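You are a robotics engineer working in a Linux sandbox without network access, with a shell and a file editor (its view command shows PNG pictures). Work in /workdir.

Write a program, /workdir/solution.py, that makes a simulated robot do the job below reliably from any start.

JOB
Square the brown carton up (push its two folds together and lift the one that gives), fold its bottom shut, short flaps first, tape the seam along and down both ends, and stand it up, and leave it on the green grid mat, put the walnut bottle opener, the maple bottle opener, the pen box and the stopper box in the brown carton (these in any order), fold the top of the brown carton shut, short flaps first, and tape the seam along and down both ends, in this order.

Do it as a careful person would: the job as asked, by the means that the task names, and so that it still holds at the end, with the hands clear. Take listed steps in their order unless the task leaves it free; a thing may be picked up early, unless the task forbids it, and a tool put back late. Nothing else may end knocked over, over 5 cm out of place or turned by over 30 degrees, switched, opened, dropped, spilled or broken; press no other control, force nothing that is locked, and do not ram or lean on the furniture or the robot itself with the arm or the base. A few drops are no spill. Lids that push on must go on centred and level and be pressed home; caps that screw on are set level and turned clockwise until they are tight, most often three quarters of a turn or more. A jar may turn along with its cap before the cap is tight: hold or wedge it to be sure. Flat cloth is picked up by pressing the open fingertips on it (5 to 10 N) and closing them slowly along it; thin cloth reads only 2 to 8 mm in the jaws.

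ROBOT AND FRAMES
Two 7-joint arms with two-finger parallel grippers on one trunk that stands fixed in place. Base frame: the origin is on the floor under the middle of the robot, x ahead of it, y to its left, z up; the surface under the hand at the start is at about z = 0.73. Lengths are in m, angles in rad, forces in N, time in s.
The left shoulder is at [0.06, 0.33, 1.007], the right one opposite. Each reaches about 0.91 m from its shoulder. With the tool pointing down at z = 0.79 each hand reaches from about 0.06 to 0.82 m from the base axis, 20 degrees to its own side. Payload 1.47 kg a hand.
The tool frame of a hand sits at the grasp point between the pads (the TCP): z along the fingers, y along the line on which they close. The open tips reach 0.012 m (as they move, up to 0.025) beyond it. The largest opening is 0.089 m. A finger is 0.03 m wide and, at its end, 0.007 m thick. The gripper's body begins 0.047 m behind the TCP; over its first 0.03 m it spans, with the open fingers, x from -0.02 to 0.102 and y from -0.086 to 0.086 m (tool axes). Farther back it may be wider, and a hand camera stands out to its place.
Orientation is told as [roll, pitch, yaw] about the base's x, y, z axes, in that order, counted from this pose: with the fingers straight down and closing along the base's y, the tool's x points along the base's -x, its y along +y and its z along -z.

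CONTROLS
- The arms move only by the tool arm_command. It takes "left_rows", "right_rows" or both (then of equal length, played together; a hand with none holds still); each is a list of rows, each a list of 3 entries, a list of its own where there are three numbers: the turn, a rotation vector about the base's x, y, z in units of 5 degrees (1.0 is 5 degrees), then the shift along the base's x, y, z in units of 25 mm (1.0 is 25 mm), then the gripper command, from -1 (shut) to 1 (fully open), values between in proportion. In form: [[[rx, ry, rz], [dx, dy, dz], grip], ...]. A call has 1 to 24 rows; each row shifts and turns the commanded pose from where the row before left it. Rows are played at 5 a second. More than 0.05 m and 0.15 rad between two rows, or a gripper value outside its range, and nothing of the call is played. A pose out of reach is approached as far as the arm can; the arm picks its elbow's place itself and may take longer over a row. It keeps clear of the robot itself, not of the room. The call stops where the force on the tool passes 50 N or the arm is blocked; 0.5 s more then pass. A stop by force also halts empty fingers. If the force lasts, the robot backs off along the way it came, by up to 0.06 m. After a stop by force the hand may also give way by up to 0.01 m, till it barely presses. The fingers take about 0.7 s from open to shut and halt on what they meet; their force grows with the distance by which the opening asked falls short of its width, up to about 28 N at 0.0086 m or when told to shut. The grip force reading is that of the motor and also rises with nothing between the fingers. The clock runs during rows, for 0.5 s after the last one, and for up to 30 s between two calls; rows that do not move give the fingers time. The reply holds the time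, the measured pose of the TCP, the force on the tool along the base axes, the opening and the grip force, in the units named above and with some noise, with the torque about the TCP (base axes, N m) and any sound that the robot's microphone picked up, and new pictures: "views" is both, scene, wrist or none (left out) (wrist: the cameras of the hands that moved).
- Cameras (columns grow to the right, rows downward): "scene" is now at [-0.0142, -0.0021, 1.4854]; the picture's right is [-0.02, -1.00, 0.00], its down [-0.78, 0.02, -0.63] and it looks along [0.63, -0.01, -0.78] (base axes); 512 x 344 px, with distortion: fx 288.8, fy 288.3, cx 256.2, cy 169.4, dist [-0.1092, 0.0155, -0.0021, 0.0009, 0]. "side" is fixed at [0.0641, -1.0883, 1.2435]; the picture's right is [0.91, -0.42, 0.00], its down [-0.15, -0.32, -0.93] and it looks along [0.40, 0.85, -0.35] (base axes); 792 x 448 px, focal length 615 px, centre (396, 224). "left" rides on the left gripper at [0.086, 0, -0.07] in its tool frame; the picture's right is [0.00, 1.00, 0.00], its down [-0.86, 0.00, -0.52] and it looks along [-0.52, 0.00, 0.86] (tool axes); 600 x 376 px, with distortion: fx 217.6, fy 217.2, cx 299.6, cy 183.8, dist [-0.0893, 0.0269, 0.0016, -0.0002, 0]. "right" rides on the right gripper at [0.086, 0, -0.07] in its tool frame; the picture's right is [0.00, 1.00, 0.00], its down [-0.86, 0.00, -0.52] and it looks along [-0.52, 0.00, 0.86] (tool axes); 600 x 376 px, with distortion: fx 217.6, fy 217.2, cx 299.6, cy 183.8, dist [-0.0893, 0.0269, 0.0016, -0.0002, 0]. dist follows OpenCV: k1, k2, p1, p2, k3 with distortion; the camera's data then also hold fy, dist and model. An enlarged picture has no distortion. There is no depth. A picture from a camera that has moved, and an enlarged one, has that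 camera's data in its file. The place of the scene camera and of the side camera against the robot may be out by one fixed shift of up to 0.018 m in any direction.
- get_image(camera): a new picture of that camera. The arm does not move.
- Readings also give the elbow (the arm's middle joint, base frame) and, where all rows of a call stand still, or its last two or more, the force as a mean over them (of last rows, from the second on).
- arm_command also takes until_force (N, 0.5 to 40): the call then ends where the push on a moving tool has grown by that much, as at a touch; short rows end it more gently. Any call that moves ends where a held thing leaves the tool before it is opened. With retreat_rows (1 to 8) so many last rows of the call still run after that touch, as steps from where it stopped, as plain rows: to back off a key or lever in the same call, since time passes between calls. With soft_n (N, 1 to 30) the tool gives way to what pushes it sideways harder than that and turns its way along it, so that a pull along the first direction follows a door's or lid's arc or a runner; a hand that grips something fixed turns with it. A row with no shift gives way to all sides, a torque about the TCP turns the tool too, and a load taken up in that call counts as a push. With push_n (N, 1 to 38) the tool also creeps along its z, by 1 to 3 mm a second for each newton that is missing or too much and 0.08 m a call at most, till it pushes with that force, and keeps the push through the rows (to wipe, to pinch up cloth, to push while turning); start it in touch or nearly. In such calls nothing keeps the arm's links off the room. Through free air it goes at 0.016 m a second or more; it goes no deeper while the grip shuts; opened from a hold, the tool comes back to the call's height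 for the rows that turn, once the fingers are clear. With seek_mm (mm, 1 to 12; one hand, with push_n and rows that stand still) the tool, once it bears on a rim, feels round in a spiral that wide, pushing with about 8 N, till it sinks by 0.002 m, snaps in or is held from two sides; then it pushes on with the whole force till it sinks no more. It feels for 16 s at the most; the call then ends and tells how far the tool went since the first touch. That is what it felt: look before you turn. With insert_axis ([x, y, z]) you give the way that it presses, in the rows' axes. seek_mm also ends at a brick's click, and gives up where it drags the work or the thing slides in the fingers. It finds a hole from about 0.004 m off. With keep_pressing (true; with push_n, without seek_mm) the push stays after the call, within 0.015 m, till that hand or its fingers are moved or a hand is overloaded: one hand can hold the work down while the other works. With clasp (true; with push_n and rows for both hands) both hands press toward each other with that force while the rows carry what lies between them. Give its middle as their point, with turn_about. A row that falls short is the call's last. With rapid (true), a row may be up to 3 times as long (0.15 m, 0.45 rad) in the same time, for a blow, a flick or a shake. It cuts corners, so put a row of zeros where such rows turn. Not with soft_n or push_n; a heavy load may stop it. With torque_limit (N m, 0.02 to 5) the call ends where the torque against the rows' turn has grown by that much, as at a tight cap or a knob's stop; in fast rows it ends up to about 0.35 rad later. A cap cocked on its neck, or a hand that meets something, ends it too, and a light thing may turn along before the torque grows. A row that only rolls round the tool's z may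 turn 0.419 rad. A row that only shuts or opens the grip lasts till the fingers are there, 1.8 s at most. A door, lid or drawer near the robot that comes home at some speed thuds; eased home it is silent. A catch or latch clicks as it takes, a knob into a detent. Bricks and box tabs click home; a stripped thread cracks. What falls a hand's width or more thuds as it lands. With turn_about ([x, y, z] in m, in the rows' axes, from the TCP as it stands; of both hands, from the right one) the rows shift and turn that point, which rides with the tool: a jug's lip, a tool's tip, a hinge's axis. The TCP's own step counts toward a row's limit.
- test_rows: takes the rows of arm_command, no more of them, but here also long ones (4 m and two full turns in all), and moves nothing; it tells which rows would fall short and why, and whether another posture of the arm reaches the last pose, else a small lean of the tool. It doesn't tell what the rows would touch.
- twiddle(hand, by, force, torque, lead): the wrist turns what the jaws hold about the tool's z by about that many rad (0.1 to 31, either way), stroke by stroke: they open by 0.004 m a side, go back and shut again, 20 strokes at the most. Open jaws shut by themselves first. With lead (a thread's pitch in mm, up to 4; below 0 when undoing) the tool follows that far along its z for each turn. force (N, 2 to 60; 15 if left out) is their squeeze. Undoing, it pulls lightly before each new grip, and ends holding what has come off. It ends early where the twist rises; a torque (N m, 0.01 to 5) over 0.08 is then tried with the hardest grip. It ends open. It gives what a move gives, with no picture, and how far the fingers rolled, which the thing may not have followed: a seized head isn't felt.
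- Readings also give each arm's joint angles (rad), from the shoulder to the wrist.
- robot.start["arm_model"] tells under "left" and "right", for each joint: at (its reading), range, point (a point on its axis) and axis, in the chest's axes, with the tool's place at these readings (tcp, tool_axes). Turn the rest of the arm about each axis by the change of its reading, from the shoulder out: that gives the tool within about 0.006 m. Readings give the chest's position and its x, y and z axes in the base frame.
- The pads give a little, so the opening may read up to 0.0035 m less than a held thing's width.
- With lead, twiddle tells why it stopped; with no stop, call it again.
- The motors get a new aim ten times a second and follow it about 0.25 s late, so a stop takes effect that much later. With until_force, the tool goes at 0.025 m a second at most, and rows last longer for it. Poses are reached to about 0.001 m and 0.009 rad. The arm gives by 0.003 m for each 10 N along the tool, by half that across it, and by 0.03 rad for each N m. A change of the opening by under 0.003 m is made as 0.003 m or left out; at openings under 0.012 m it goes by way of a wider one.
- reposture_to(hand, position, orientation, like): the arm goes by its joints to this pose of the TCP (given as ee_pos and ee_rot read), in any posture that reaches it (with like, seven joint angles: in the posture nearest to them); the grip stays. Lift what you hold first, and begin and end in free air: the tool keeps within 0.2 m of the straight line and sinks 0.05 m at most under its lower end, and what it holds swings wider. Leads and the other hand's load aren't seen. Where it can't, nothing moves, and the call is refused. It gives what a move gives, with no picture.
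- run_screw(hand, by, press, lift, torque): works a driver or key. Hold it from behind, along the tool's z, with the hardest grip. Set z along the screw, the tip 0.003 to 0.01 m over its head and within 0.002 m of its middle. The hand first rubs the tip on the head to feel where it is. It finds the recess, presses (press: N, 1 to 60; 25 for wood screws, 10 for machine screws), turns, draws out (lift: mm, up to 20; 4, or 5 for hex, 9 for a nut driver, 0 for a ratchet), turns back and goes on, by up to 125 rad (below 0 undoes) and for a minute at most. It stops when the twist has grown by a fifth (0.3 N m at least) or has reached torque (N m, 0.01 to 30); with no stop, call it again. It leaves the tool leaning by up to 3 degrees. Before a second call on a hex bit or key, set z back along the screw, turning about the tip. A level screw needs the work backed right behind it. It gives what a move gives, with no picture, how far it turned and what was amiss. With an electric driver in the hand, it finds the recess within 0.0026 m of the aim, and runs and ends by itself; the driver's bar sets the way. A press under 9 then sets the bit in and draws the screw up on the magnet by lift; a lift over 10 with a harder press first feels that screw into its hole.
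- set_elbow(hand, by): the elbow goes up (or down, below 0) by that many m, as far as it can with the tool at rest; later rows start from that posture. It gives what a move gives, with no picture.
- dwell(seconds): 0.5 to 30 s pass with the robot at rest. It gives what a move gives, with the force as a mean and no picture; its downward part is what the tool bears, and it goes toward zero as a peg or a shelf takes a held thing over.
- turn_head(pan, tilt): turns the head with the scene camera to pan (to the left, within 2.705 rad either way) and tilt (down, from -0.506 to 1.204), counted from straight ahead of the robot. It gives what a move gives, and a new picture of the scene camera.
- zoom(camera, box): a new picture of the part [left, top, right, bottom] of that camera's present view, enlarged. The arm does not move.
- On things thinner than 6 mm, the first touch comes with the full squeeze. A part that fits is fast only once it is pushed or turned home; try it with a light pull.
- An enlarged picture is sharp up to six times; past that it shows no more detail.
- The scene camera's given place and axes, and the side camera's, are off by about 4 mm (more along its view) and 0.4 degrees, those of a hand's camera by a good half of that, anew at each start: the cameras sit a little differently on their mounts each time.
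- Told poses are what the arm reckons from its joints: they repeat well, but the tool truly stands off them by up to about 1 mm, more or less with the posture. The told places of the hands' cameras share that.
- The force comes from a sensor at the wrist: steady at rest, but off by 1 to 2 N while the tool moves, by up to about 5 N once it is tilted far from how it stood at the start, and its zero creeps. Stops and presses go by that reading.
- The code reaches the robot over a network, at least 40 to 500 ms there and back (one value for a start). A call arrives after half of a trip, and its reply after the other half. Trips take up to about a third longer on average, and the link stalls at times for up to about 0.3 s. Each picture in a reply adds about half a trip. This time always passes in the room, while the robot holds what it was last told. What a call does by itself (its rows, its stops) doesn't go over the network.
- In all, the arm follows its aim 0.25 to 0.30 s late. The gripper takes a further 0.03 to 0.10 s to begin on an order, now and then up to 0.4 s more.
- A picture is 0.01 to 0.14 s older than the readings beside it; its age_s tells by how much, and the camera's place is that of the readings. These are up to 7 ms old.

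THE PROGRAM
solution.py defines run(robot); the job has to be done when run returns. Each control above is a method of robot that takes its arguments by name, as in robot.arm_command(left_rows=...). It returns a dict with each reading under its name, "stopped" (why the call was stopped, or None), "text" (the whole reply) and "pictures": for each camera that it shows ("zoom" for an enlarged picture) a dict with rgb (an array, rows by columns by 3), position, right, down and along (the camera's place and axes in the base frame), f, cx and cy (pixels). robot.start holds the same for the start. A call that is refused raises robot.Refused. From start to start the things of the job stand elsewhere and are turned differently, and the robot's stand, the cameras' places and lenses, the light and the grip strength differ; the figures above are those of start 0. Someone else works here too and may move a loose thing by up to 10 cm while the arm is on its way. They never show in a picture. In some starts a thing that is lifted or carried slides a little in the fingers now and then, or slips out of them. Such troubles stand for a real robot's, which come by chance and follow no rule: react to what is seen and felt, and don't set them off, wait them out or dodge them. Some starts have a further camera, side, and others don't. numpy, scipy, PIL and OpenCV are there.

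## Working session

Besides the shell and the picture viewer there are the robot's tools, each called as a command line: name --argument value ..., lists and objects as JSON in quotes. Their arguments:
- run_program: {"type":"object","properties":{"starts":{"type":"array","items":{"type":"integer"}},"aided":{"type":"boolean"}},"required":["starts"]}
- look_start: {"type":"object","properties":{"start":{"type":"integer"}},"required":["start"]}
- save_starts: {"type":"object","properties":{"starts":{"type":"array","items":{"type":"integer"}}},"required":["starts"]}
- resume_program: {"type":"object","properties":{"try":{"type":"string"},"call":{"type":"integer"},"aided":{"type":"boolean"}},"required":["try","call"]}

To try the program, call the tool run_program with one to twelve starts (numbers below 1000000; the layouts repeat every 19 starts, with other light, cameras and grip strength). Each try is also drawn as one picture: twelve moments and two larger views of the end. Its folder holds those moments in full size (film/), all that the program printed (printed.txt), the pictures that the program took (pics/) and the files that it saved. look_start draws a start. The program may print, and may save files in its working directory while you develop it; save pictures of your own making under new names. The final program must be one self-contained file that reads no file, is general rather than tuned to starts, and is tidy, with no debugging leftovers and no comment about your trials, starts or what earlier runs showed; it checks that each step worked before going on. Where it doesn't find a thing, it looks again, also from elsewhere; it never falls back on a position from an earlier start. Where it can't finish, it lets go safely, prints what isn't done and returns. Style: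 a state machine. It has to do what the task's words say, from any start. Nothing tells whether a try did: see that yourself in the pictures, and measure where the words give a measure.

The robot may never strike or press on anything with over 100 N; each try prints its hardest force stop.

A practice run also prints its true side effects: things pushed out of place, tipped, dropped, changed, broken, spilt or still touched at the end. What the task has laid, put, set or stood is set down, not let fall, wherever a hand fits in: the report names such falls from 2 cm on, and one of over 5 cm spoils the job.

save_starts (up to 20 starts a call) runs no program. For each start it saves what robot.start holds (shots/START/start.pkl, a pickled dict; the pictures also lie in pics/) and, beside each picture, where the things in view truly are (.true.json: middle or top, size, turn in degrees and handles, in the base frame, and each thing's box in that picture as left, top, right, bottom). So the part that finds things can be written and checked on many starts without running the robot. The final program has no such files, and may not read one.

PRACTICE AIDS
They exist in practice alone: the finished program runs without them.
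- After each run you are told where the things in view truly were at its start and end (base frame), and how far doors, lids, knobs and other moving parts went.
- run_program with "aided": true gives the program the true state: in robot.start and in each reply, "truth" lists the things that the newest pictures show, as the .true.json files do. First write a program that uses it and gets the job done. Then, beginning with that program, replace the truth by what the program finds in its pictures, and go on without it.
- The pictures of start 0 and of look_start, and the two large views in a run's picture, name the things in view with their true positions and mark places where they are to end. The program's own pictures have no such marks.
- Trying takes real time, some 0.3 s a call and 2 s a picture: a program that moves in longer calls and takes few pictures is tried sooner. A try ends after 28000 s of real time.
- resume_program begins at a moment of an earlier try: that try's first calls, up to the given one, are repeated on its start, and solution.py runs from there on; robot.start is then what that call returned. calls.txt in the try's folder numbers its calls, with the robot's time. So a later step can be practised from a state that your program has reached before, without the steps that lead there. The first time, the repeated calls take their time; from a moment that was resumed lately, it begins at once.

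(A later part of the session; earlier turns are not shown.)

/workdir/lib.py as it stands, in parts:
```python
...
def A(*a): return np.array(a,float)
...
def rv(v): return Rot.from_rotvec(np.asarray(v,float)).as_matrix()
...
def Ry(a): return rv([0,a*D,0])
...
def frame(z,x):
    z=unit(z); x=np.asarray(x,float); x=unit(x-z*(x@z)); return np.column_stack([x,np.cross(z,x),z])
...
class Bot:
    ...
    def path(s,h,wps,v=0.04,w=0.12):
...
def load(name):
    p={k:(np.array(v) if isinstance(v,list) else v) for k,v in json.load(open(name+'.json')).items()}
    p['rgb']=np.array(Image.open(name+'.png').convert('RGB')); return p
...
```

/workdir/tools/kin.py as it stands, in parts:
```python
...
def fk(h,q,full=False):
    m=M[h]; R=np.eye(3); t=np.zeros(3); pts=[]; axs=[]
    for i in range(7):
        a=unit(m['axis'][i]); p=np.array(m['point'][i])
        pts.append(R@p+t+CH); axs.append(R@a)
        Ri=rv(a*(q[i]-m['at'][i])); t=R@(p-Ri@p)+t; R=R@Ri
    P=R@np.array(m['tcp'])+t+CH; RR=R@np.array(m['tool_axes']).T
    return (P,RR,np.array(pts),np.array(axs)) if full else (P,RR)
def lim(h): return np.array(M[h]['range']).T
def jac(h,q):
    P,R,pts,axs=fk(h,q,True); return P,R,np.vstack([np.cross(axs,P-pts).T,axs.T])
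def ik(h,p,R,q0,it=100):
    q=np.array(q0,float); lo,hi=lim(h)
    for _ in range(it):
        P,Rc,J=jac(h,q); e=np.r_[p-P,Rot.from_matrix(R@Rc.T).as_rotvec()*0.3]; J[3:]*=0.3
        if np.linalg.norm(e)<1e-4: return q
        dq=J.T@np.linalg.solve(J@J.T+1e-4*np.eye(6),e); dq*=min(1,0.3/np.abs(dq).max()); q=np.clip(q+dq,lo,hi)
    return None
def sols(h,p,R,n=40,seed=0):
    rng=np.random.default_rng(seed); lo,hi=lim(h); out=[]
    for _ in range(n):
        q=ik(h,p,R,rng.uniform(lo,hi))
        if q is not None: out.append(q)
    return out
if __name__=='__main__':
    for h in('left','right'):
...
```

View /workdir/tmp/m1.png

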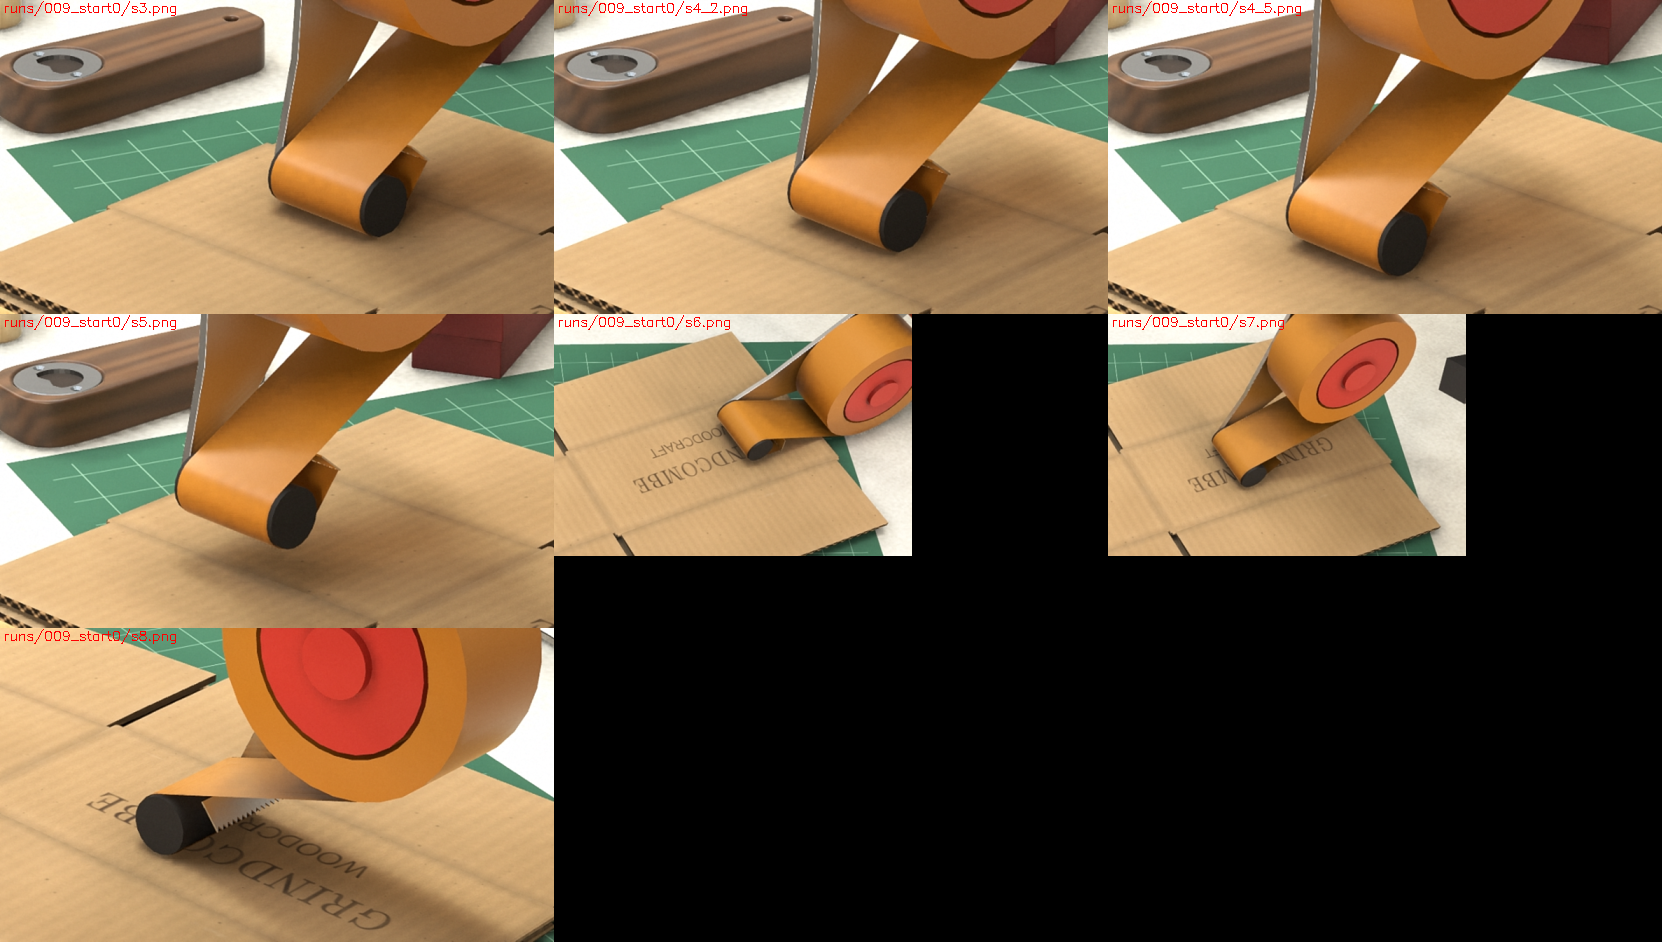

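```bash
cd /workdir
cat >> tools/kin.py <<'E'
def interp(poses,v=0.02,w=0.1):
    out=[poses[0]]
    for (p0,Ra),(p1,Rb) in zip(poses[:-1],poses[1:]):
        d=Rot.from_matrix(Rb@Ra.T).as_rotvec(); n=max(1,int(np.ceil(max(np.linalg.norm(p1-p0)/v,np.linalg.norm(d)/w))))
        out+=[(p0+(p1-p0)*i/n,rv(d*i/n)@Ra) for i in range(1,n+1)]
    return out
def margin(h,q):
    lo,hi=lim(h); return np.minimum(q-lo,hi-q)
def track(h,q,poses):
    qs=[]; lo,hi=lim(h)
    for p,R in poses:
        for _ in range(2):
            P,Rc,J=jac(h,q); N=np.eye(7)-np.linalg.pinv(J)@J
            g=np.exp(-(q-lo)*3)-np.exp(-(hi-q)*3); q=q+np.clip(N@g*0.5,-0.05,0.05)
        q1=ik(h,p,R,q,30)
        if q1 is None or np.abs(q1-q).max()>0.6: return qs,False
        q=q1; qs.append(q)
    return qs,True
def plan(h,poses,n=30,show=6):
    P=interp(poses); res=[]
    for q in sols(h,*P[0],n=n):
        qs,ok=track(h,q,P)
        if not qs: continue
        el=np.array([fk(h,x,True)[2][3] for x in qs])
        res.append((ok,len(qs),min(margin(h,x).min() for x in qs),qs,el))
    res.sort(key=lambda r:(-r[1],-round(r[2],1),-r[4][:,2].min()))
    for ok,k,m,qs,el in res[:show]: print(ok,k,len(P),round(m,2),np.round(qs[0],2),np.round(qs[-1],2),np.round(el[0],2),np.round(el[-1],2))
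    return res
E
python3 - <<'E'
s=open('/workdir/tools/kin.py').read()
i=s.index("if __name__"); j=s.index("def interp")
open('/workdir/tools/kin.py','w').write(s[:i]+s[j:])
E
cat > tmp/a.py <<'E'
import sys; sys.path.insert(0,'/workdir/tools')
from kin import *
for mx,my in((0.488,-0.06),(0.588,-0.16),(0.638,-0.26)):
  for sg in(-1,1):
    a=35*D
    R=frame(A(np.cos(a),-np.sin(a),0),sg*A(np.sin(a),np.cos(a),0)); p=A(mx-0.105,my+0.03,0.84)
    print(mx,my,sg)
    plan('left',[(p-0.06*R[:,2],R),(p,R),(p+A(0.05,0,0.12),Ry(45)@R),(A(min(mx+0.075,0.64),my+0.08,0.96),Ry(90)@R)],show=4)
E
python3 tmp/a.py
```

```text
0.488 -0.06 -1
True 20 20 0.41 [-0.77 -1.57  2.42  2.75  0.95 -1.14 -0.32] [-0.77  1.03  1.52  1.86 -0.66  0.88 -0.72] [-0.13  0.1   0.97] [0.28 0.47 1.16]
True 20 20 0.14 [-1.66 -0.37  2.92  2.86 -2.48  1.58  1.68] [ 0.33  0.84 -0.08  0.94 -2.46 -1.24  1.66] [0.09 0.18 1.26] [0.3  0.25 1.16]
True 20 20 0.1 [ 1.88  1.24 -0.54  2.67  0.88 -1.56 -0.72] [ 2.37 -1.03 -1.62  1.86 -0.66  0.88 -0.72] [-0.    0.04  1.06] [0.28 0.47 1.16]
True 20 20 0.1 [ 1.88  1.24 -0.54  2.67  0.88 -1.56 -0.72] [ 2.37 -1.03 -1.62  1.86 -0.66  0.88 -0.72] [-0.    0.04  1.06] [0.28 0.47 1.16]
0.488 -0.06 1
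True 20 20 0.09 [ 1.88  1.24 -0.54  2.67  0.88 -1.56  2.42] [ 2.5  -0.56 -1.95  1.9   0.05  0.74  1.96] [-0.    0.04  1.06] [0.23 0.39 1.24]
True 20 20 0.1 [-1.25 -1.24  2.6   2.67  0.88 -1.56  2.43] [-0.57  0.49  1.1   1.89  0.17  0.75  1.88] [-0.    0.04  1.06] [0.22 0.38 1.25]
True 20 20 0.15 [ 2.46  1.64 -0.74  2.77  0.94 -1.05  2.91] [ 2.51 -0.56 -1.95  1.9   0.06  0.74  1.96] [-0.14  0.12  0.95] [0.23 0.39 1.25]
False 15 20 0.0 [ 2.28  0.63 -0.85  2.82 -2.3   1.29 -1.19] [ 3.05 -0.23 -2.57  1.95 -2.47 -0.4  -1.84] [-0.04  0.15  1.22] [0.17 0.31 1.28]
0.588 -0.16 -1
True 20 20 0.18 [ 1.45  1.11 -0.43  2.23  0.59 -1.47 -1.17] [-0.19  0.95  1.09  1.31 -0.36  0.92 -0.89] [0.12 0.05 1.09] [0.32 0.33 1.16]
False 16 20 0.19 [ 0.5   0.57  0.47  2.46 -2.86  1.48  1.29] [ 0.76  0.83 -0.51  1.02 -2.16 -0.9   1.5 ] [0.22 0.22 1.23] [0.26 0.18 1.17]
False 16 20 0.13 [ 0.31  0.63  0.63  2.47 -2.93  1.51  1.2 ] [ 0.78  0.84 -0.57  1.03 -2.11 -0.92  1.48] [0.25 0.24 1.22] [0.26 0.17 1.17]
False 16 20 0.11 [ 0.28  0.64  0.65  2.47 -2.94  1.51  1.18] [ 0.79  0.84 -0.58  1.03 -2.1  -0.92  1.47] [0.25 0.24 1.22] [0.26 0.17 1.17]
0.588 -0.16 1
True 20 20 0.4 [ 2.03  1.57 -0.96  2.33  0.7  -1.07  2.65] [-0.08  0.83  0.87  1.32 -0.09  0.88  2.11] [-0.03  0.05  0.98] [0.3  0.31 1.18]
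True 20 20 0.27 [ 1.62  1.19 -0.6   2.25  0.64 -1.38  2.14] [-0.08  0.82  0.86  1.32 -0.07  0.88  2.1 ] [0.08 0.04 1.07] [0.3  0.31 1.18]
False 16 20 0.19 [ 0.48  0.57  0.48  2.46 -2.87  1.48 -1.86] [ 0.73  0.82 -0.45  1.01 -2.22 -0.89 -1.62] [0.22 0.22 1.23] [0.26 0.18 1.17]
False 16 20 0.12 [ 1.22  0.52 -0.19  2.43 -2.69  1.35 -1.57] [ 0.63  0.81 -0.23  0.99 -2.42 -0.84 -1.52] [0.13 0.15 1.24] [0.27 0.19 1.17]
0.638 -0.26 -1
True 20 20 0.49 [ 1.46  1.23 -0.49  1.8   0.65 -1.17 -1.29] [ 0.4   0.94  0.41  0.89  0.2   0.99 -1.05] [0.12 0.04 1.06] [0.3  0.21 1.14]
True 20 20 0.25 [ 0.89  1.17  0.23  1.73  0.36 -1.41 -1.85] [ 0.66  0.92 -0.13  0.86  0.69  1.09 -1.22] [0.23 0.1  1.07] [0.27 0.17 1.14]
True 20 20 0.07 [ 2.06  1.99 -1.35  2.02  0.48 -0.62 -0.01] [ 0.25  1.03  0.78  0.89 -0.18  0.99 -0.91] [-0.02  0.07  0.88] [0.31 0.23 1.13]
False 13 20 0.16 [-1.53 -0.85  2.52  1.98 -2.53  0.98  1.72] [-2.22 -1.03  2.62  0.66 -2.42 -0.67  1.81] [0.08 0.08 1.17] [0.25 0.13 1.12]
0.638 -0.26 1
True 20 20 0.57 [ 1.59  1.31 -0.66  1.83  0.7  -1.09  2.01] [0.48 0.92 0.25 0.89 0.36 1.01 2.03] [0.09 0.04 1.04] [0.29 0.2  1.14]
True 20 20 0.44 [ 1.88  1.62 -1.05  1.92  0.73 -0.83  2.48] [0.45 0.93 0.31 0.89 0.3  1.01 2.05] [0.01 0.04 0.97] [0.29 0.2  1.14]
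False 13 20 0.38 [ 1.19  0.71 -0.18  2.02 -2.65  1.14 -1.66] [ 1.    1.06 -0.8   0.72 -2.08 -0.72 -1.48] [0.15 0.12 1.19] [0.24 0.12 1.12]
False 13 20 0.27 [ 0.74  0.72  0.29  2.04 -2.78  1.26 -1.88] [ 1.05  1.1  -0.99  0.76 -1.87 -0.77 -1.54] [0.22 0.16 1.19] [0.23 0.11 1.11]
```

```bash
cd /workdir && cat lib.py && cat solution.py && ls runs tools
```

```text
import numpy as np, json, time, cv2
from scipy.spatial.transform import Rotation as Rot
from PIL import Image
R0=np.diag([-1.,1.,-1.])
D=np.pi/180
def A(*a): return np.array(a,float)
def unit(v): v=np.asarray(v,float); return v/np.linalg.norm(v)
def rv(v): return Rot.from_rotvec(np.asarray(v,float)).as_matrix()
def Rx(a): return rv([a*D,0,0])
def Ry(a): return rv([0,a*D,0])
def Rz(a): return rv([0,0,a*D])
def rpy2R(r): return Rot.from_euler('xyz',r).as_matrix()@R0
def R2rpy(R): return Rot.from_matrix(R@R0.T).as_euler('xyz')
def frame(z,x):
    z=unit(z); x=np.asarray(x,float); x=unit(x-z*(x@z)); return np.column_stack([x,np.cross(z,x),z])
def g_of(w): return float(np.clip(w/0.089*2-1,-1,1))
np.set_printoptions(precision=4,suppress=True,linewidth=200)
class Bot:
    def __init__(s,robot):
        s.r=robot; s.last=robot.start; s.truth={}; s.n=0
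        s.cmd={}; s.grip={}
        s.note(robot.start)
        for h in('left','right'):
            s.cmd[h]=s.pose(h); 
            w=s.last[h+'_gripper_width']; s.grip[h]=-1 if s.last[h+'_gripper_force']>8 else g_of(w)
    def note(s,r):
        if 'left_ee_pos' in r: s.last=r
        s.seen=[t['name'] for t in r.get('truth') or []]
        for t in r.get('truth') or []: s.truth[t['name']]=t
        return r
    def pose(s,h): return np.array(s.last[h+'_ee_pos']),rpy2R(s.last[h+'_ee_rot'])
    def F(s,h): return np.array(s.last[h+'_ft_force'])
    def st(s,tag=''):
        r=s.last; o=f"[{r['clock']:.1f}] {tag}"
        for h in('left','right'):
            o+=f" | {h[0]} {np.array(r[h+'_ee_pos'])} F{r[h+'_ft_force']} w{r[h+'_gripper_width']:.4f}"
        ex=[l[:150].replace('the force on the tool changed by as much as was asked; the commanded pose now lies on the row','touch')[:110] for l in r['text'].split('\n') if not l.startswith(('clock','left_','right_','chest','head','left joints','right joints'))]
        print(o,*ex)
    def path(s,h,wps,v=0.04,w=0.12):
        p,R=s.cmd[h]; g=s.grip[h]; out=[]
        for wp in wps:
            p1=p if wp[0] is None else np.array(wp[0],float); R1=R if len(wp)<2 or wp[1] is None else wp[1]
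            g1=g if len(wp)<3 or wp[2] is None else wp[2]
            d=Rot.from_matrix(R1@R.T).as_rotvec()
            n=max(1,int(np.ceil(max(np.linalg.norm(p1-p)/v,np.linalg.norm(d)/w)-1e-6)))
            if len(wp)>3: n=max(n,wp[3])
            for i in range(1,n+1): out.append((p+(p1-p)*i/n,rv(d*i/n)@R,g1))
            p,R,g=p1,R1,g1
        return out
    def rows(s,h,pts):
        p,R=s.cmd[h]; rows=[]
        for p1,R1,g in pts:
            rows.append([(Rot.from_matrix(R1@R.T).as_rotvec()/(5*D)).tolist(),((p1-p)/0.025).tolist(),float(g)]); p,R=p1,R1
        return rows
    def go(s,left=None,right=None,v=0.04,w=0.12,tag=None,sync=False,**kw):
        P={h:s.path(h,x,v,w) for h,x in(('left',left),('right',right)) if x is not None}
        n=max(len(x) for x in P.values())
        for h in P: P[h]+= [P[h][-1]]*(n-len(P[h]))
        for i in range(0,n,24):
            a={h+'_rows':s.rows(h,P[h][i:i+24]) for h in P}
            k=dict(kw)
            if i+24<n: k.pop('views',None)
            r=s.note(s.r.arm_command(**a,**k)); s.n+=1
            for h in P:
                e=P[h][i:i+24][-1]; s.grip[h]=e[2]
                if r['stopped'] or 'push_n' in kw or 'soft_n' in kw: s.cmd[h]=s.pose(h)
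                else:
                    s.cmd[h]=(e[0],e[1])
                    err=np.linalg.norm(s.pose(h)[0]-e[0])
                    if err>0.006: print('   off',h,s.pose(h)[0]-e[0])
                    if sync: s.cmd[h]=s.pose(h)
            if r['stopped']: break
        if tag is not None or r['stopped']: s.st(tag or '')
        return r
    def repo(s,h,p,R,like=None):
        k={} if like is None else dict(like=list(map(float,like)))
        r=s.note(s.r.reposture_to(hand=h,position=list(map(float,p)),orientation=R2rpy(R).tolist(),**k)); s.cmd[h]=s.pose(h); return r
    def pic(s,cam,name=None):
        r=s.note(s.r.get_image(camera=cam)); p=r['pictures'][cam]
        if name: save(p,name)
        return p
    def zoom(s,cam,box,name=None):
        r=s.note(s.r.zoom(camera=cam,box=[int(b) for b in box])); p=r['pictures']['zoom']
        if name: save(p,name)
        return p
    def zat(s,cam,pt,rad,name):
        c=s.cams[cam]; u=proj(c,pt); d=(np.array(pt)-c['position'])@c['along']; k=c['f']*rad/d
        H,W=c['rgb'].shape[:2]
        return s.zoom(cam,[max(0,u[0]-k*W/H),max(0,u[1]-k),min(W,u[0]+k*W/H),min(H,u[1]+k)],name)
    def angles(s):
        return ' '.join(''.join(w[0] for w in n.split()[2:])+'=%d'%t['now']+('' if n in s.seen else '?') for n,t in sorted(s.truth.items()) if 'now' in t and (t['now'] or n not in s.seen))+' c=%s'%[s.truth['brown carton'].get(k) for k in('centre','yaw','tilt')]
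def save(p,name):
    Image.fromarray(p['rgb']).save(name+'.png')
    json.dump({k:(np.asarray(v).tolist()) for k,v in p.items() if k!='rgb'},open(name+'.json','w'))
def load(name):
    p={k:(np.array(v) if isinstance(v,list) else v) for k,v in json.load(open(name+'.json')).items()}
    p['rgb']=np.array(Image.open(name+'.png').convert('RGB')); return p
def proj(c,P):
    d=np.asarray(P,float)-c['position']; z=d@c['along']; x=d@c['right']/z; y=d@c['down']/z
    if c.get('dist') is not None:
        k1,k2,p1,p2,k3=c['dist']; r2=x*x+y*y; k=1+k1*r2+k2*r2*r2+k3*r2**3
        x,y=x*k+2*p1*x*y+p2*(r2+2*x*x),y*k+p1*(r2+2*y*y)+2*p2*x*y
    return np.stack([c['f']*x+c['cx'],c.get('fy',c['f'])*y+c['cy']],-1)
def ray(c,uv):
    uv=np.asarray(uv,float); xd=(uv[...,0]-c['cx'])/c['f']; yd=(uv[...,1]-c['cy'])/c.get('fy',c['f']); x,y=xd,yd
    if c.get('dist') is not None:
        k1,k2,p1,p2,k3=c['dist']
        for _ in range(20):
            r2=x*x+y*y; k=1+k1*r2+k2*r2*r2+k3*r2**3
            x,y=(xd-2*p1*x*y-p2*(r2+2*x*x))/k,(yd-p1*(r2+2*y*y)-2*p2*x*y)/k
    return x[...,None]*c['right']+y[...,None]*c['down']+c['along']
def onz(c,uv,z):
    d=ray(c,uv); return c['position']+d*((z-c['position'][2])/d[...,2])[...,None]
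import sys; sys.path.insert(0,'/workdir')
from lib import *
import pickle
def run(robot):
    b=Bot(robot); b.cams=pickle.load(open('/workdir/shots/0/start.pkl','rb'))['pictures']
    be=50*D
    Rt=frame(A(np.sin(be),0,-np.cos(be)),A(0,0,1)); pt=A(-0.055,-0.017,0.005)   # tool in gun frame
    roller=A(0.141,-0.051,0)
    def gun(P,s,tilt):
        ez=A(0,0,1); Gm=np.column_stack([-ez,-s,np.cross(ez,s)]); Gm=rv(np.cross(ez,s)*tilt*D)@Gm
        return P+Gm@(pt-roller),Gm@Rt
    b.go(left=[(A(0.4,0.3,1.0),R0,-1)])
    s=Rz(21)@A(-1,0,0); P=A(0.52,-0.075,0.752)-0.005*s
    b.go(right=[gun(P+A(0,0,0.04),s,0)],tag='nose')
    b.go(right=[gun(P+A(0,0,0.01),s,0)],v=0.02)
    b.go(right=[gun(P+A(0,0,-0.01),s,0)],v=0.002,until_force=4,tag='touch')
    dz=b.pose('right')[0]-gun(P,s,0)[0]; print(dz)
    P=P+A(0,0,dz[2]-0.003)
    b.go(right=[gun(P,s,0),(None,None,None,5)],tag='press')
    c=P+0.02*s+A(0,0,0.02)
    b.zat('side',c,0.06,'s3')
    for i in range(1,6):
        b.go(right=[gun(P+s*0.01*i,s,0)],v=0.003,tag=f'pull{i}')
        if i in(2,5): b.zat('side',c,0.06,f's4_{i}')
    b.go(right=[gun(P+s*0.05+A(0,0,0.02),s,0)],v=0.005,tag='off')
    b.zat('side',c,0.06,f's5')
    s=Rz(21)@A(0,1,0); P=A(0.586,-0.247,0.755)-0.04*s
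    b.go(right=[gun(P+A(0,0,0.05),s,0)],tag='nose')
    b.go(right=[gun(P+A(0,0,0.03),s,-48)],tag='nose')
    b.go(right=[gun(P+A(0,0,0.01),s,-48)],v=0.02)
    b.go(right=[gun(P+A(0,0,-0.01),s,-48)],v=0.002,until_force=4,tag='touch')
    dz=b.pose('right')[0]-gun(P,s,-48)[0]; print(dz)
    P=P+A(0,0,dz[2]-0.005)
    b.go(right=[gun(P,s,-48),(None,None,None,5)],tag='press')
    c=P+0.02*s+A(0,0,0.02)
    b.zat('scene',c,0.1,'s6')
    b.go(right=[gun(P,s,-30),gun(P,s,-10)],w=0.05,tag='tilt')
    for i in range(1,4):
        b.go(right=[gun(P+s*0.02*i,s,-10)],v=0.003,tag=f'pull{i}')
    b.zat('scene',c,0.1,'s7');b.zat('side',c,0.06,'s8')
runs:
002_start0
003_start10
004_start0
005_start0
006_start0
007_start0
008_start0
009_start0

tools:
kin.py
mont.py
rect.py
```

View /workdir/start0/pics/000_scene.png

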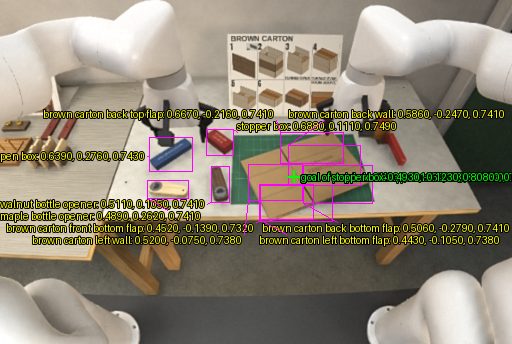

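View /workdir/start0/pics/000_side.png

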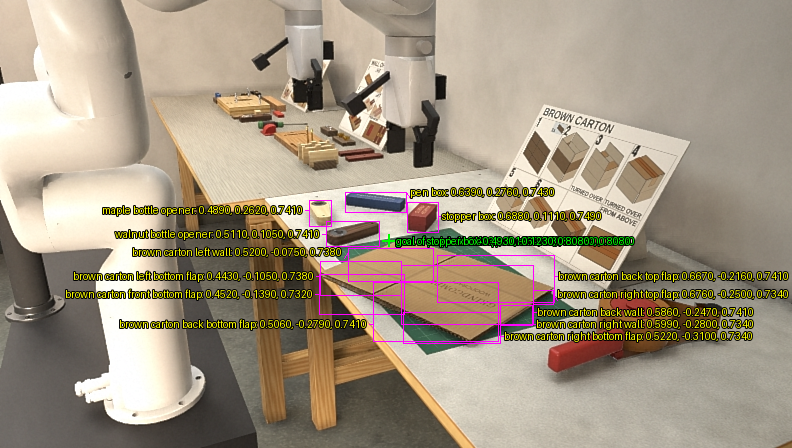

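```bash
cd /workdir && ls runs/002_start0 runs/003_start10 runs/004_start0 runs/005_start0 runs/006_start0; cat tools/kin.py; cat runs/005_start0/printed.txt | cut -c1-300 | head -60; python3 -c "
import json
for t in json.load(open('shots/0/pics/000_scene.true.json')): print(t)
" | cut -c1-400
```

```text
runs/002_start0:
calls.txt
card.png
card_side.png
carton.png
carton_side.png
film
film.png
gun.png
gun_side.png
gun_wrist.png
hand_side.png
pics
printed.txt
solution.py

runs/003_start10:
calls.txt
film
film.png
g_half2.json
g_half2.png
g_open.json
g_open.png
g_open2.json
g_open2.png
g_shut.json
g_shut.png
g_shut2.json
g_shut2.png
l1.json
l1.png
l1z.json
l1z.png
pics
printed.txt
r1.json
r1.png
r1z.json
r1z.png
solution.py
top.json
top.png
top2.json
top2.png
top2z.json
top2z.png
topz.json
topz.png

runs/004_start0:
calls.txt
film
film.png
pics
printed.txt
s0.json
s0.png
s30.json
s30.png
s60.json
s60.png
s8.json
s8.png
s90.json
s90.png
solution.py
sz.json
sz.png

runs/005_start0:
calls.txt
film
film.png
pics
printed.txt
s30.json
s30.png
s60.json
s60.png
s8.json
s8.png
s90.json
s90.png
solution.py
sz.json
sz.png

runs/006_start0:
calls.txt
film
film.png
pics
printed.txt
s30.json
s30.png
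s60.json
s60.png
s8.json
s8.png
s90.json
s90.png
solution.py
sz.json
sz.png
import sys; sys.path.insert(0,'/workdir')
from lib import *
import pickle
from scipy.optimize import least_squares
M=pickle.load(open('/workdir/shots/0/start.pkl','rb'))['arm_model']
CH=A(0,0,1.007)
def fk(h,q,full=False):
    m=M[h]; R=np.eye(3); t=np.zeros(3); pts=[]; axs=[]
    for i in range(7):
        a=unit(m['axis'][i]); p=np.array(m['point'][i])
        pts.append(R@p+t+CH); axs.append(R@a)
        Ri=rv(a*(q[i]-m['at'][i])); t=R@(p-Ri@p)+t; R=R@Ri
    P=R@np.array(m['tcp'])+t+CH; RR=R@np.array(m['tool_axes']).T
    return (P,RR,np.array(pts),np.array(axs)) if full else (P,RR)
def lim(h): return np.array(M[h]['range']).T
def jac(h,q):
    P,R,pts,axs=fk(h,q,True); return P,R,np.vstack([np.cross(axs,P-pts).T,axs.T])
def ik(h,p,R,q0,it=100):
    q=np.array(q0,float); lo,hi=lim(h)
    for _ in range(it):
        P,Rc,J=jac(h,q); e=np.r_[p-P,Rot.from_matrix(R@Rc.T).as_rotvec()*0.3]; J[3:]*=0.3
        if np.linalg.norm(e)<1e-4: return q
        dq=J.T@np.linalg.solve(J@J.T+1e-4*np.eye(6),e); dq*=min(1,0.3/np.abs(dq).max()); q=np.clip(q+dq,lo,hi)
    return None
def sols(h,p,R,n=40,seed=0):
    rng=np.random.default_rng(seed); lo,hi=lim(h); out=[]
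    for _ in range(n):
        q=ik(h,p,R,rng.uniform(lo,hi))
        if q is not None: out.append(q)
    return out
def interp(poses,v=0.02,w=0.1):
    out=[poses[0]]
    for (p0,Ra),(p1,Rb) in zip(poses[:-1],poses[1:]):
        d=Rot.from_matrix(Rb@Ra.T).as_rotvec(); n=max(1,int(np.ceil(max(np.linalg.norm(p1-p0)/v,np.linalg.norm(d)/w))))
        out+=[(p0+(p1-p0)*i/n,rv(d*i/n)@Ra) for i in range(1,n+1)]
    return out
def margin(h,q):
    lo,hi=lim(h); return np.minimum(q-lo,hi-q)
def track(h,q,poses):
    qs=[]; lo,hi=lim(h)
    for p,R in poses:
        for _ in range(2):
            P,Rc,J=jac(h,q); N=np.eye(7)-np.linalg.pinv(J)@J
            g=np.exp(-(q-lo)*3)-np.exp(-(hi-q)*3); q=q+np.clip(N@g*0.5,-0.05,0.05)
        q1=ik(h,p,R,q,30)
        if q1 is None or np.abs(q1-q).max()>0.6: return qs,False
        q=q1; qs.append(q)
    return qs,True
def plan(h,poses,n=30,show=6):
    P=interp(poses); res=[]
    for q in sols(h,*P[0],n=n):
        qs,ok=track(h,q,P)
        if not qs: continue
        el=np.array([fk(h,x,True)[2][3] for x in qs])
        res.append((ok,len(qs),min(margin(h,x).min() for x in qs),qs,el))
    res.sort(key=lambda r:(-r[1],-round(r[2],1),-r[4][:,2].min()))
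    for ok,k,m,qs,el in res[:show]: print(ok,k,len(P),round(m,2),np.round(qs[0],2),np.round(qs[-1],2),np.round(el[0],2),np.round(el[-1],2))
    return res
[13.4] above | l [0.4829 0.0226 0.77  ] F[0.2, 0.0, 0.3] w0.0499 | r [ 0.6361 -0.3788  0.7705] F[0.2, 0.2, 0.1] w0.0499
[15.5] near | l [0.4865 0.0113 0.755 ] F[-0.2, 0.4, 0.2] w0.0499 | r [ 0.6319 -0.3691  0.7549] F[0.3, 0.0, 0.1] w0.0499
[18.9] pinch | l [0.4862 0.0126 0.7549] F[-0.5, 1.5, 0.3] w0.0499 | r [ 0.628  -0.3616  0.7557] F[0.1, -0.8, 0.2] w0.0499 stopped in row 13 (right hand): touch's line, as far along as 
[20.0] pre | l [0.4863 0.0129 0.7549] F[-0.7, 1.8, 0.7] w0.0499 | r [ 0.6282 -0.3613  0.7557] F[0.4, -2.0, -0.2] w0.0499
[21.1] pre | l [0.4862 0.0131 0.7549] F[-1.0, 2.7, 0.7] w0.0499 | r [ 0.6284 -0.3609  0.7555] F[0.7, -2.6, -0.3] w0.0499
[22.2] pre | l [0.486  0.0133 0.7548] F[-1.4, 3.5, 1.1] w0.0499 | r [ 0.6279 -0.3607  0.7555] F[1.3, -3.7, -0.3] w0.0499
[24.1] hold | l [0.486  0.0133 0.7548] F[-1.5, 3.5, 1.1] w0.0499 | r [ 0.6279 -0.3607  0.7555] F[1.2, -3.6, -0.4] w0.0499
[25.1] a1 | l [0.486  0.0134 0.7548] F[-1.7, 3.8, 1.2] w0.0499 | r [ 0.6281 -0.3602  0.7579] F[1.4, -3.6, -0.4] w0.0499
bw=178 fbf=0? ftf=0? lw=2 rw=2 c=[[0.531, -0.103, 0.732], -69.0, 0]
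[26.2] a2 | l [0.486  0.0135 0.7548] F[-1.8, 4.1, 1.4] w0.0499 | r [ 0.6281 -0.3601  0.7606] F[1.9, -3.5, -0.8] w0.0499
btf=0? bw=178 fbf=0? lw=2 rw=2 c=[[0.531, -0.103, 0.733], -69.0, 1]
[27.5] a4 | l [0.4859 0.0136 0.7548] F[-1.7, 4.0, 1.0] w0.0499 | r [ 0.628  -0.36    0.7658] F[1.3, -3.4, -0.6] w0.0499
btf=0? bw=178 fbf=0? lw=2 rw=2 c=[[0.531, -0.103, 0.735], -69.0, 2]
[29.0] a8 | l [0.4859 0.0138 0.7548] F[-2.2, 4.5, 1.7] w0.0499 | r [ 0.628  -0.3596  0.7764] F[1.7, -4.2, -0.4] w0.0499
btf=0? bw=178 fbf=0? lw=2 rw=2 c=[[0.531, -0.103, 0.738], -69.0, 3]
[31.2] a12 | l [0.4862 0.014  0.7548] F[-2.1, 4.7, 1.7] w0.0499 | r [ 0.6273 -0.3584  0.7869] F[1.9, -4.3, 0.0] w0.0499
bbf=0? btf=0? bw=178 lw=2 rw=2 c=[[0.531, -0.103, 0.741], -69.0, 5]
[33.3] a20 | l [0.4858 0.0152 0.7548] F[-2.9, 6.3, 2.2] w0.0499 | r [ 0.626  -0.3553  0.808 ] F[2.9, -6.8, 0.2] w0.0499
bbf=0? btf=0? bw=178 lw=2 rw=2 c=[[0.53, -0.101, 0.747], -69.0, 8]
   off right [ 0.0039 -0.0088  0.0037]
[35.5] a30 | l [0.4856 0.0171 0.7547] F[-4.8, 9.5, 3.7] w0.0499 | r [ 0.6236 -0.3488  0.8344] F[4.5, -11.6, 2.3] w0.0499
bbf=0? btf=0? bw=178 lw=2 rw=2 c=[[0.529, -0.098, 0.755], -69.0, 12]
   off right [ 0.006  -0.0178  0.0082]
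[39.1] a45 | l [0.485  0.0217 0.7541] F[-8.2, 16.1, 6.0] w0.0504 | r [ 0.6172 -0.3356  0.87  ] F[8.9, -21.2, 6.8] w0.0504
bbf=0? btf=0? bw=178 lw=2 rw=2 c=[[0.527, -0.091, 0.766], -69.0, 18]
   off right [ 0.01   -0.0289  0.0157]
[42.0] a60 | l [0.4843 0.0279 0.7541] F[-11.8, 25.3, 8.5] w0.0504 | r [ 0.61   -0.3177  0.9013] F[13.7, -35.1, 16.2] w0.0512
bbf=0? btf=0? bw=178 lw=2 rw=2 c=[[0.525, -0.081, 0.775], -70.0, 23]
[44.7] a75 | l [0.4836 0.032  0.7543] F[-1.5, 2.8, 1.5] w0.0499 | r [ 0.6078 -0.3109  0.9108] F[0.9, -1.7, 0.7] w0.0499 stops so far: 1, the hardest at 52 N stopped in row 6 (right hand): the force on the tool passed its limit at 52 N (the readings are from after the
bbf=0? btf=0? bw=178 lw=2 rw=2 c=[[0.523, -0.077, 0.778], -70.0, 25]
[50.3] a90 | l [0.482  0.0483 0.7538] F[-2.8, 3.3, 2.5] w0.0499 | r [ 0.5889 -0.2596  0.9307] F[1.4, -4.7, 3.2] w0.0541 stops so far: 2, the hardest at 55 N stopped in row 24 (right hand): the force on the tool passed its limit at 55 N (the readings are from after th
btf=0? bw=178 fbf=0? lw=2 rw=2 c=[[0.523, -0.048, 0.797], -67.0, 37]
[55.8] back | l [0.4829 0.0476 0.7536] F[-0.6, -0.5, 3.0] w0.0499 | r [ 0.6239 -0.3513  0.9282] F[0.0, 0.1, 0.0] w0.0499 stops so far: 2, the hardest at 55 N
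bbf=0? btf=0? bw=178 lbf=0 ltf=0 lw=2 rbf=0 rtf=0 rw=2 c=[[0.529, -0.072, 0.732], -68.0, 0]
time_s
things
```

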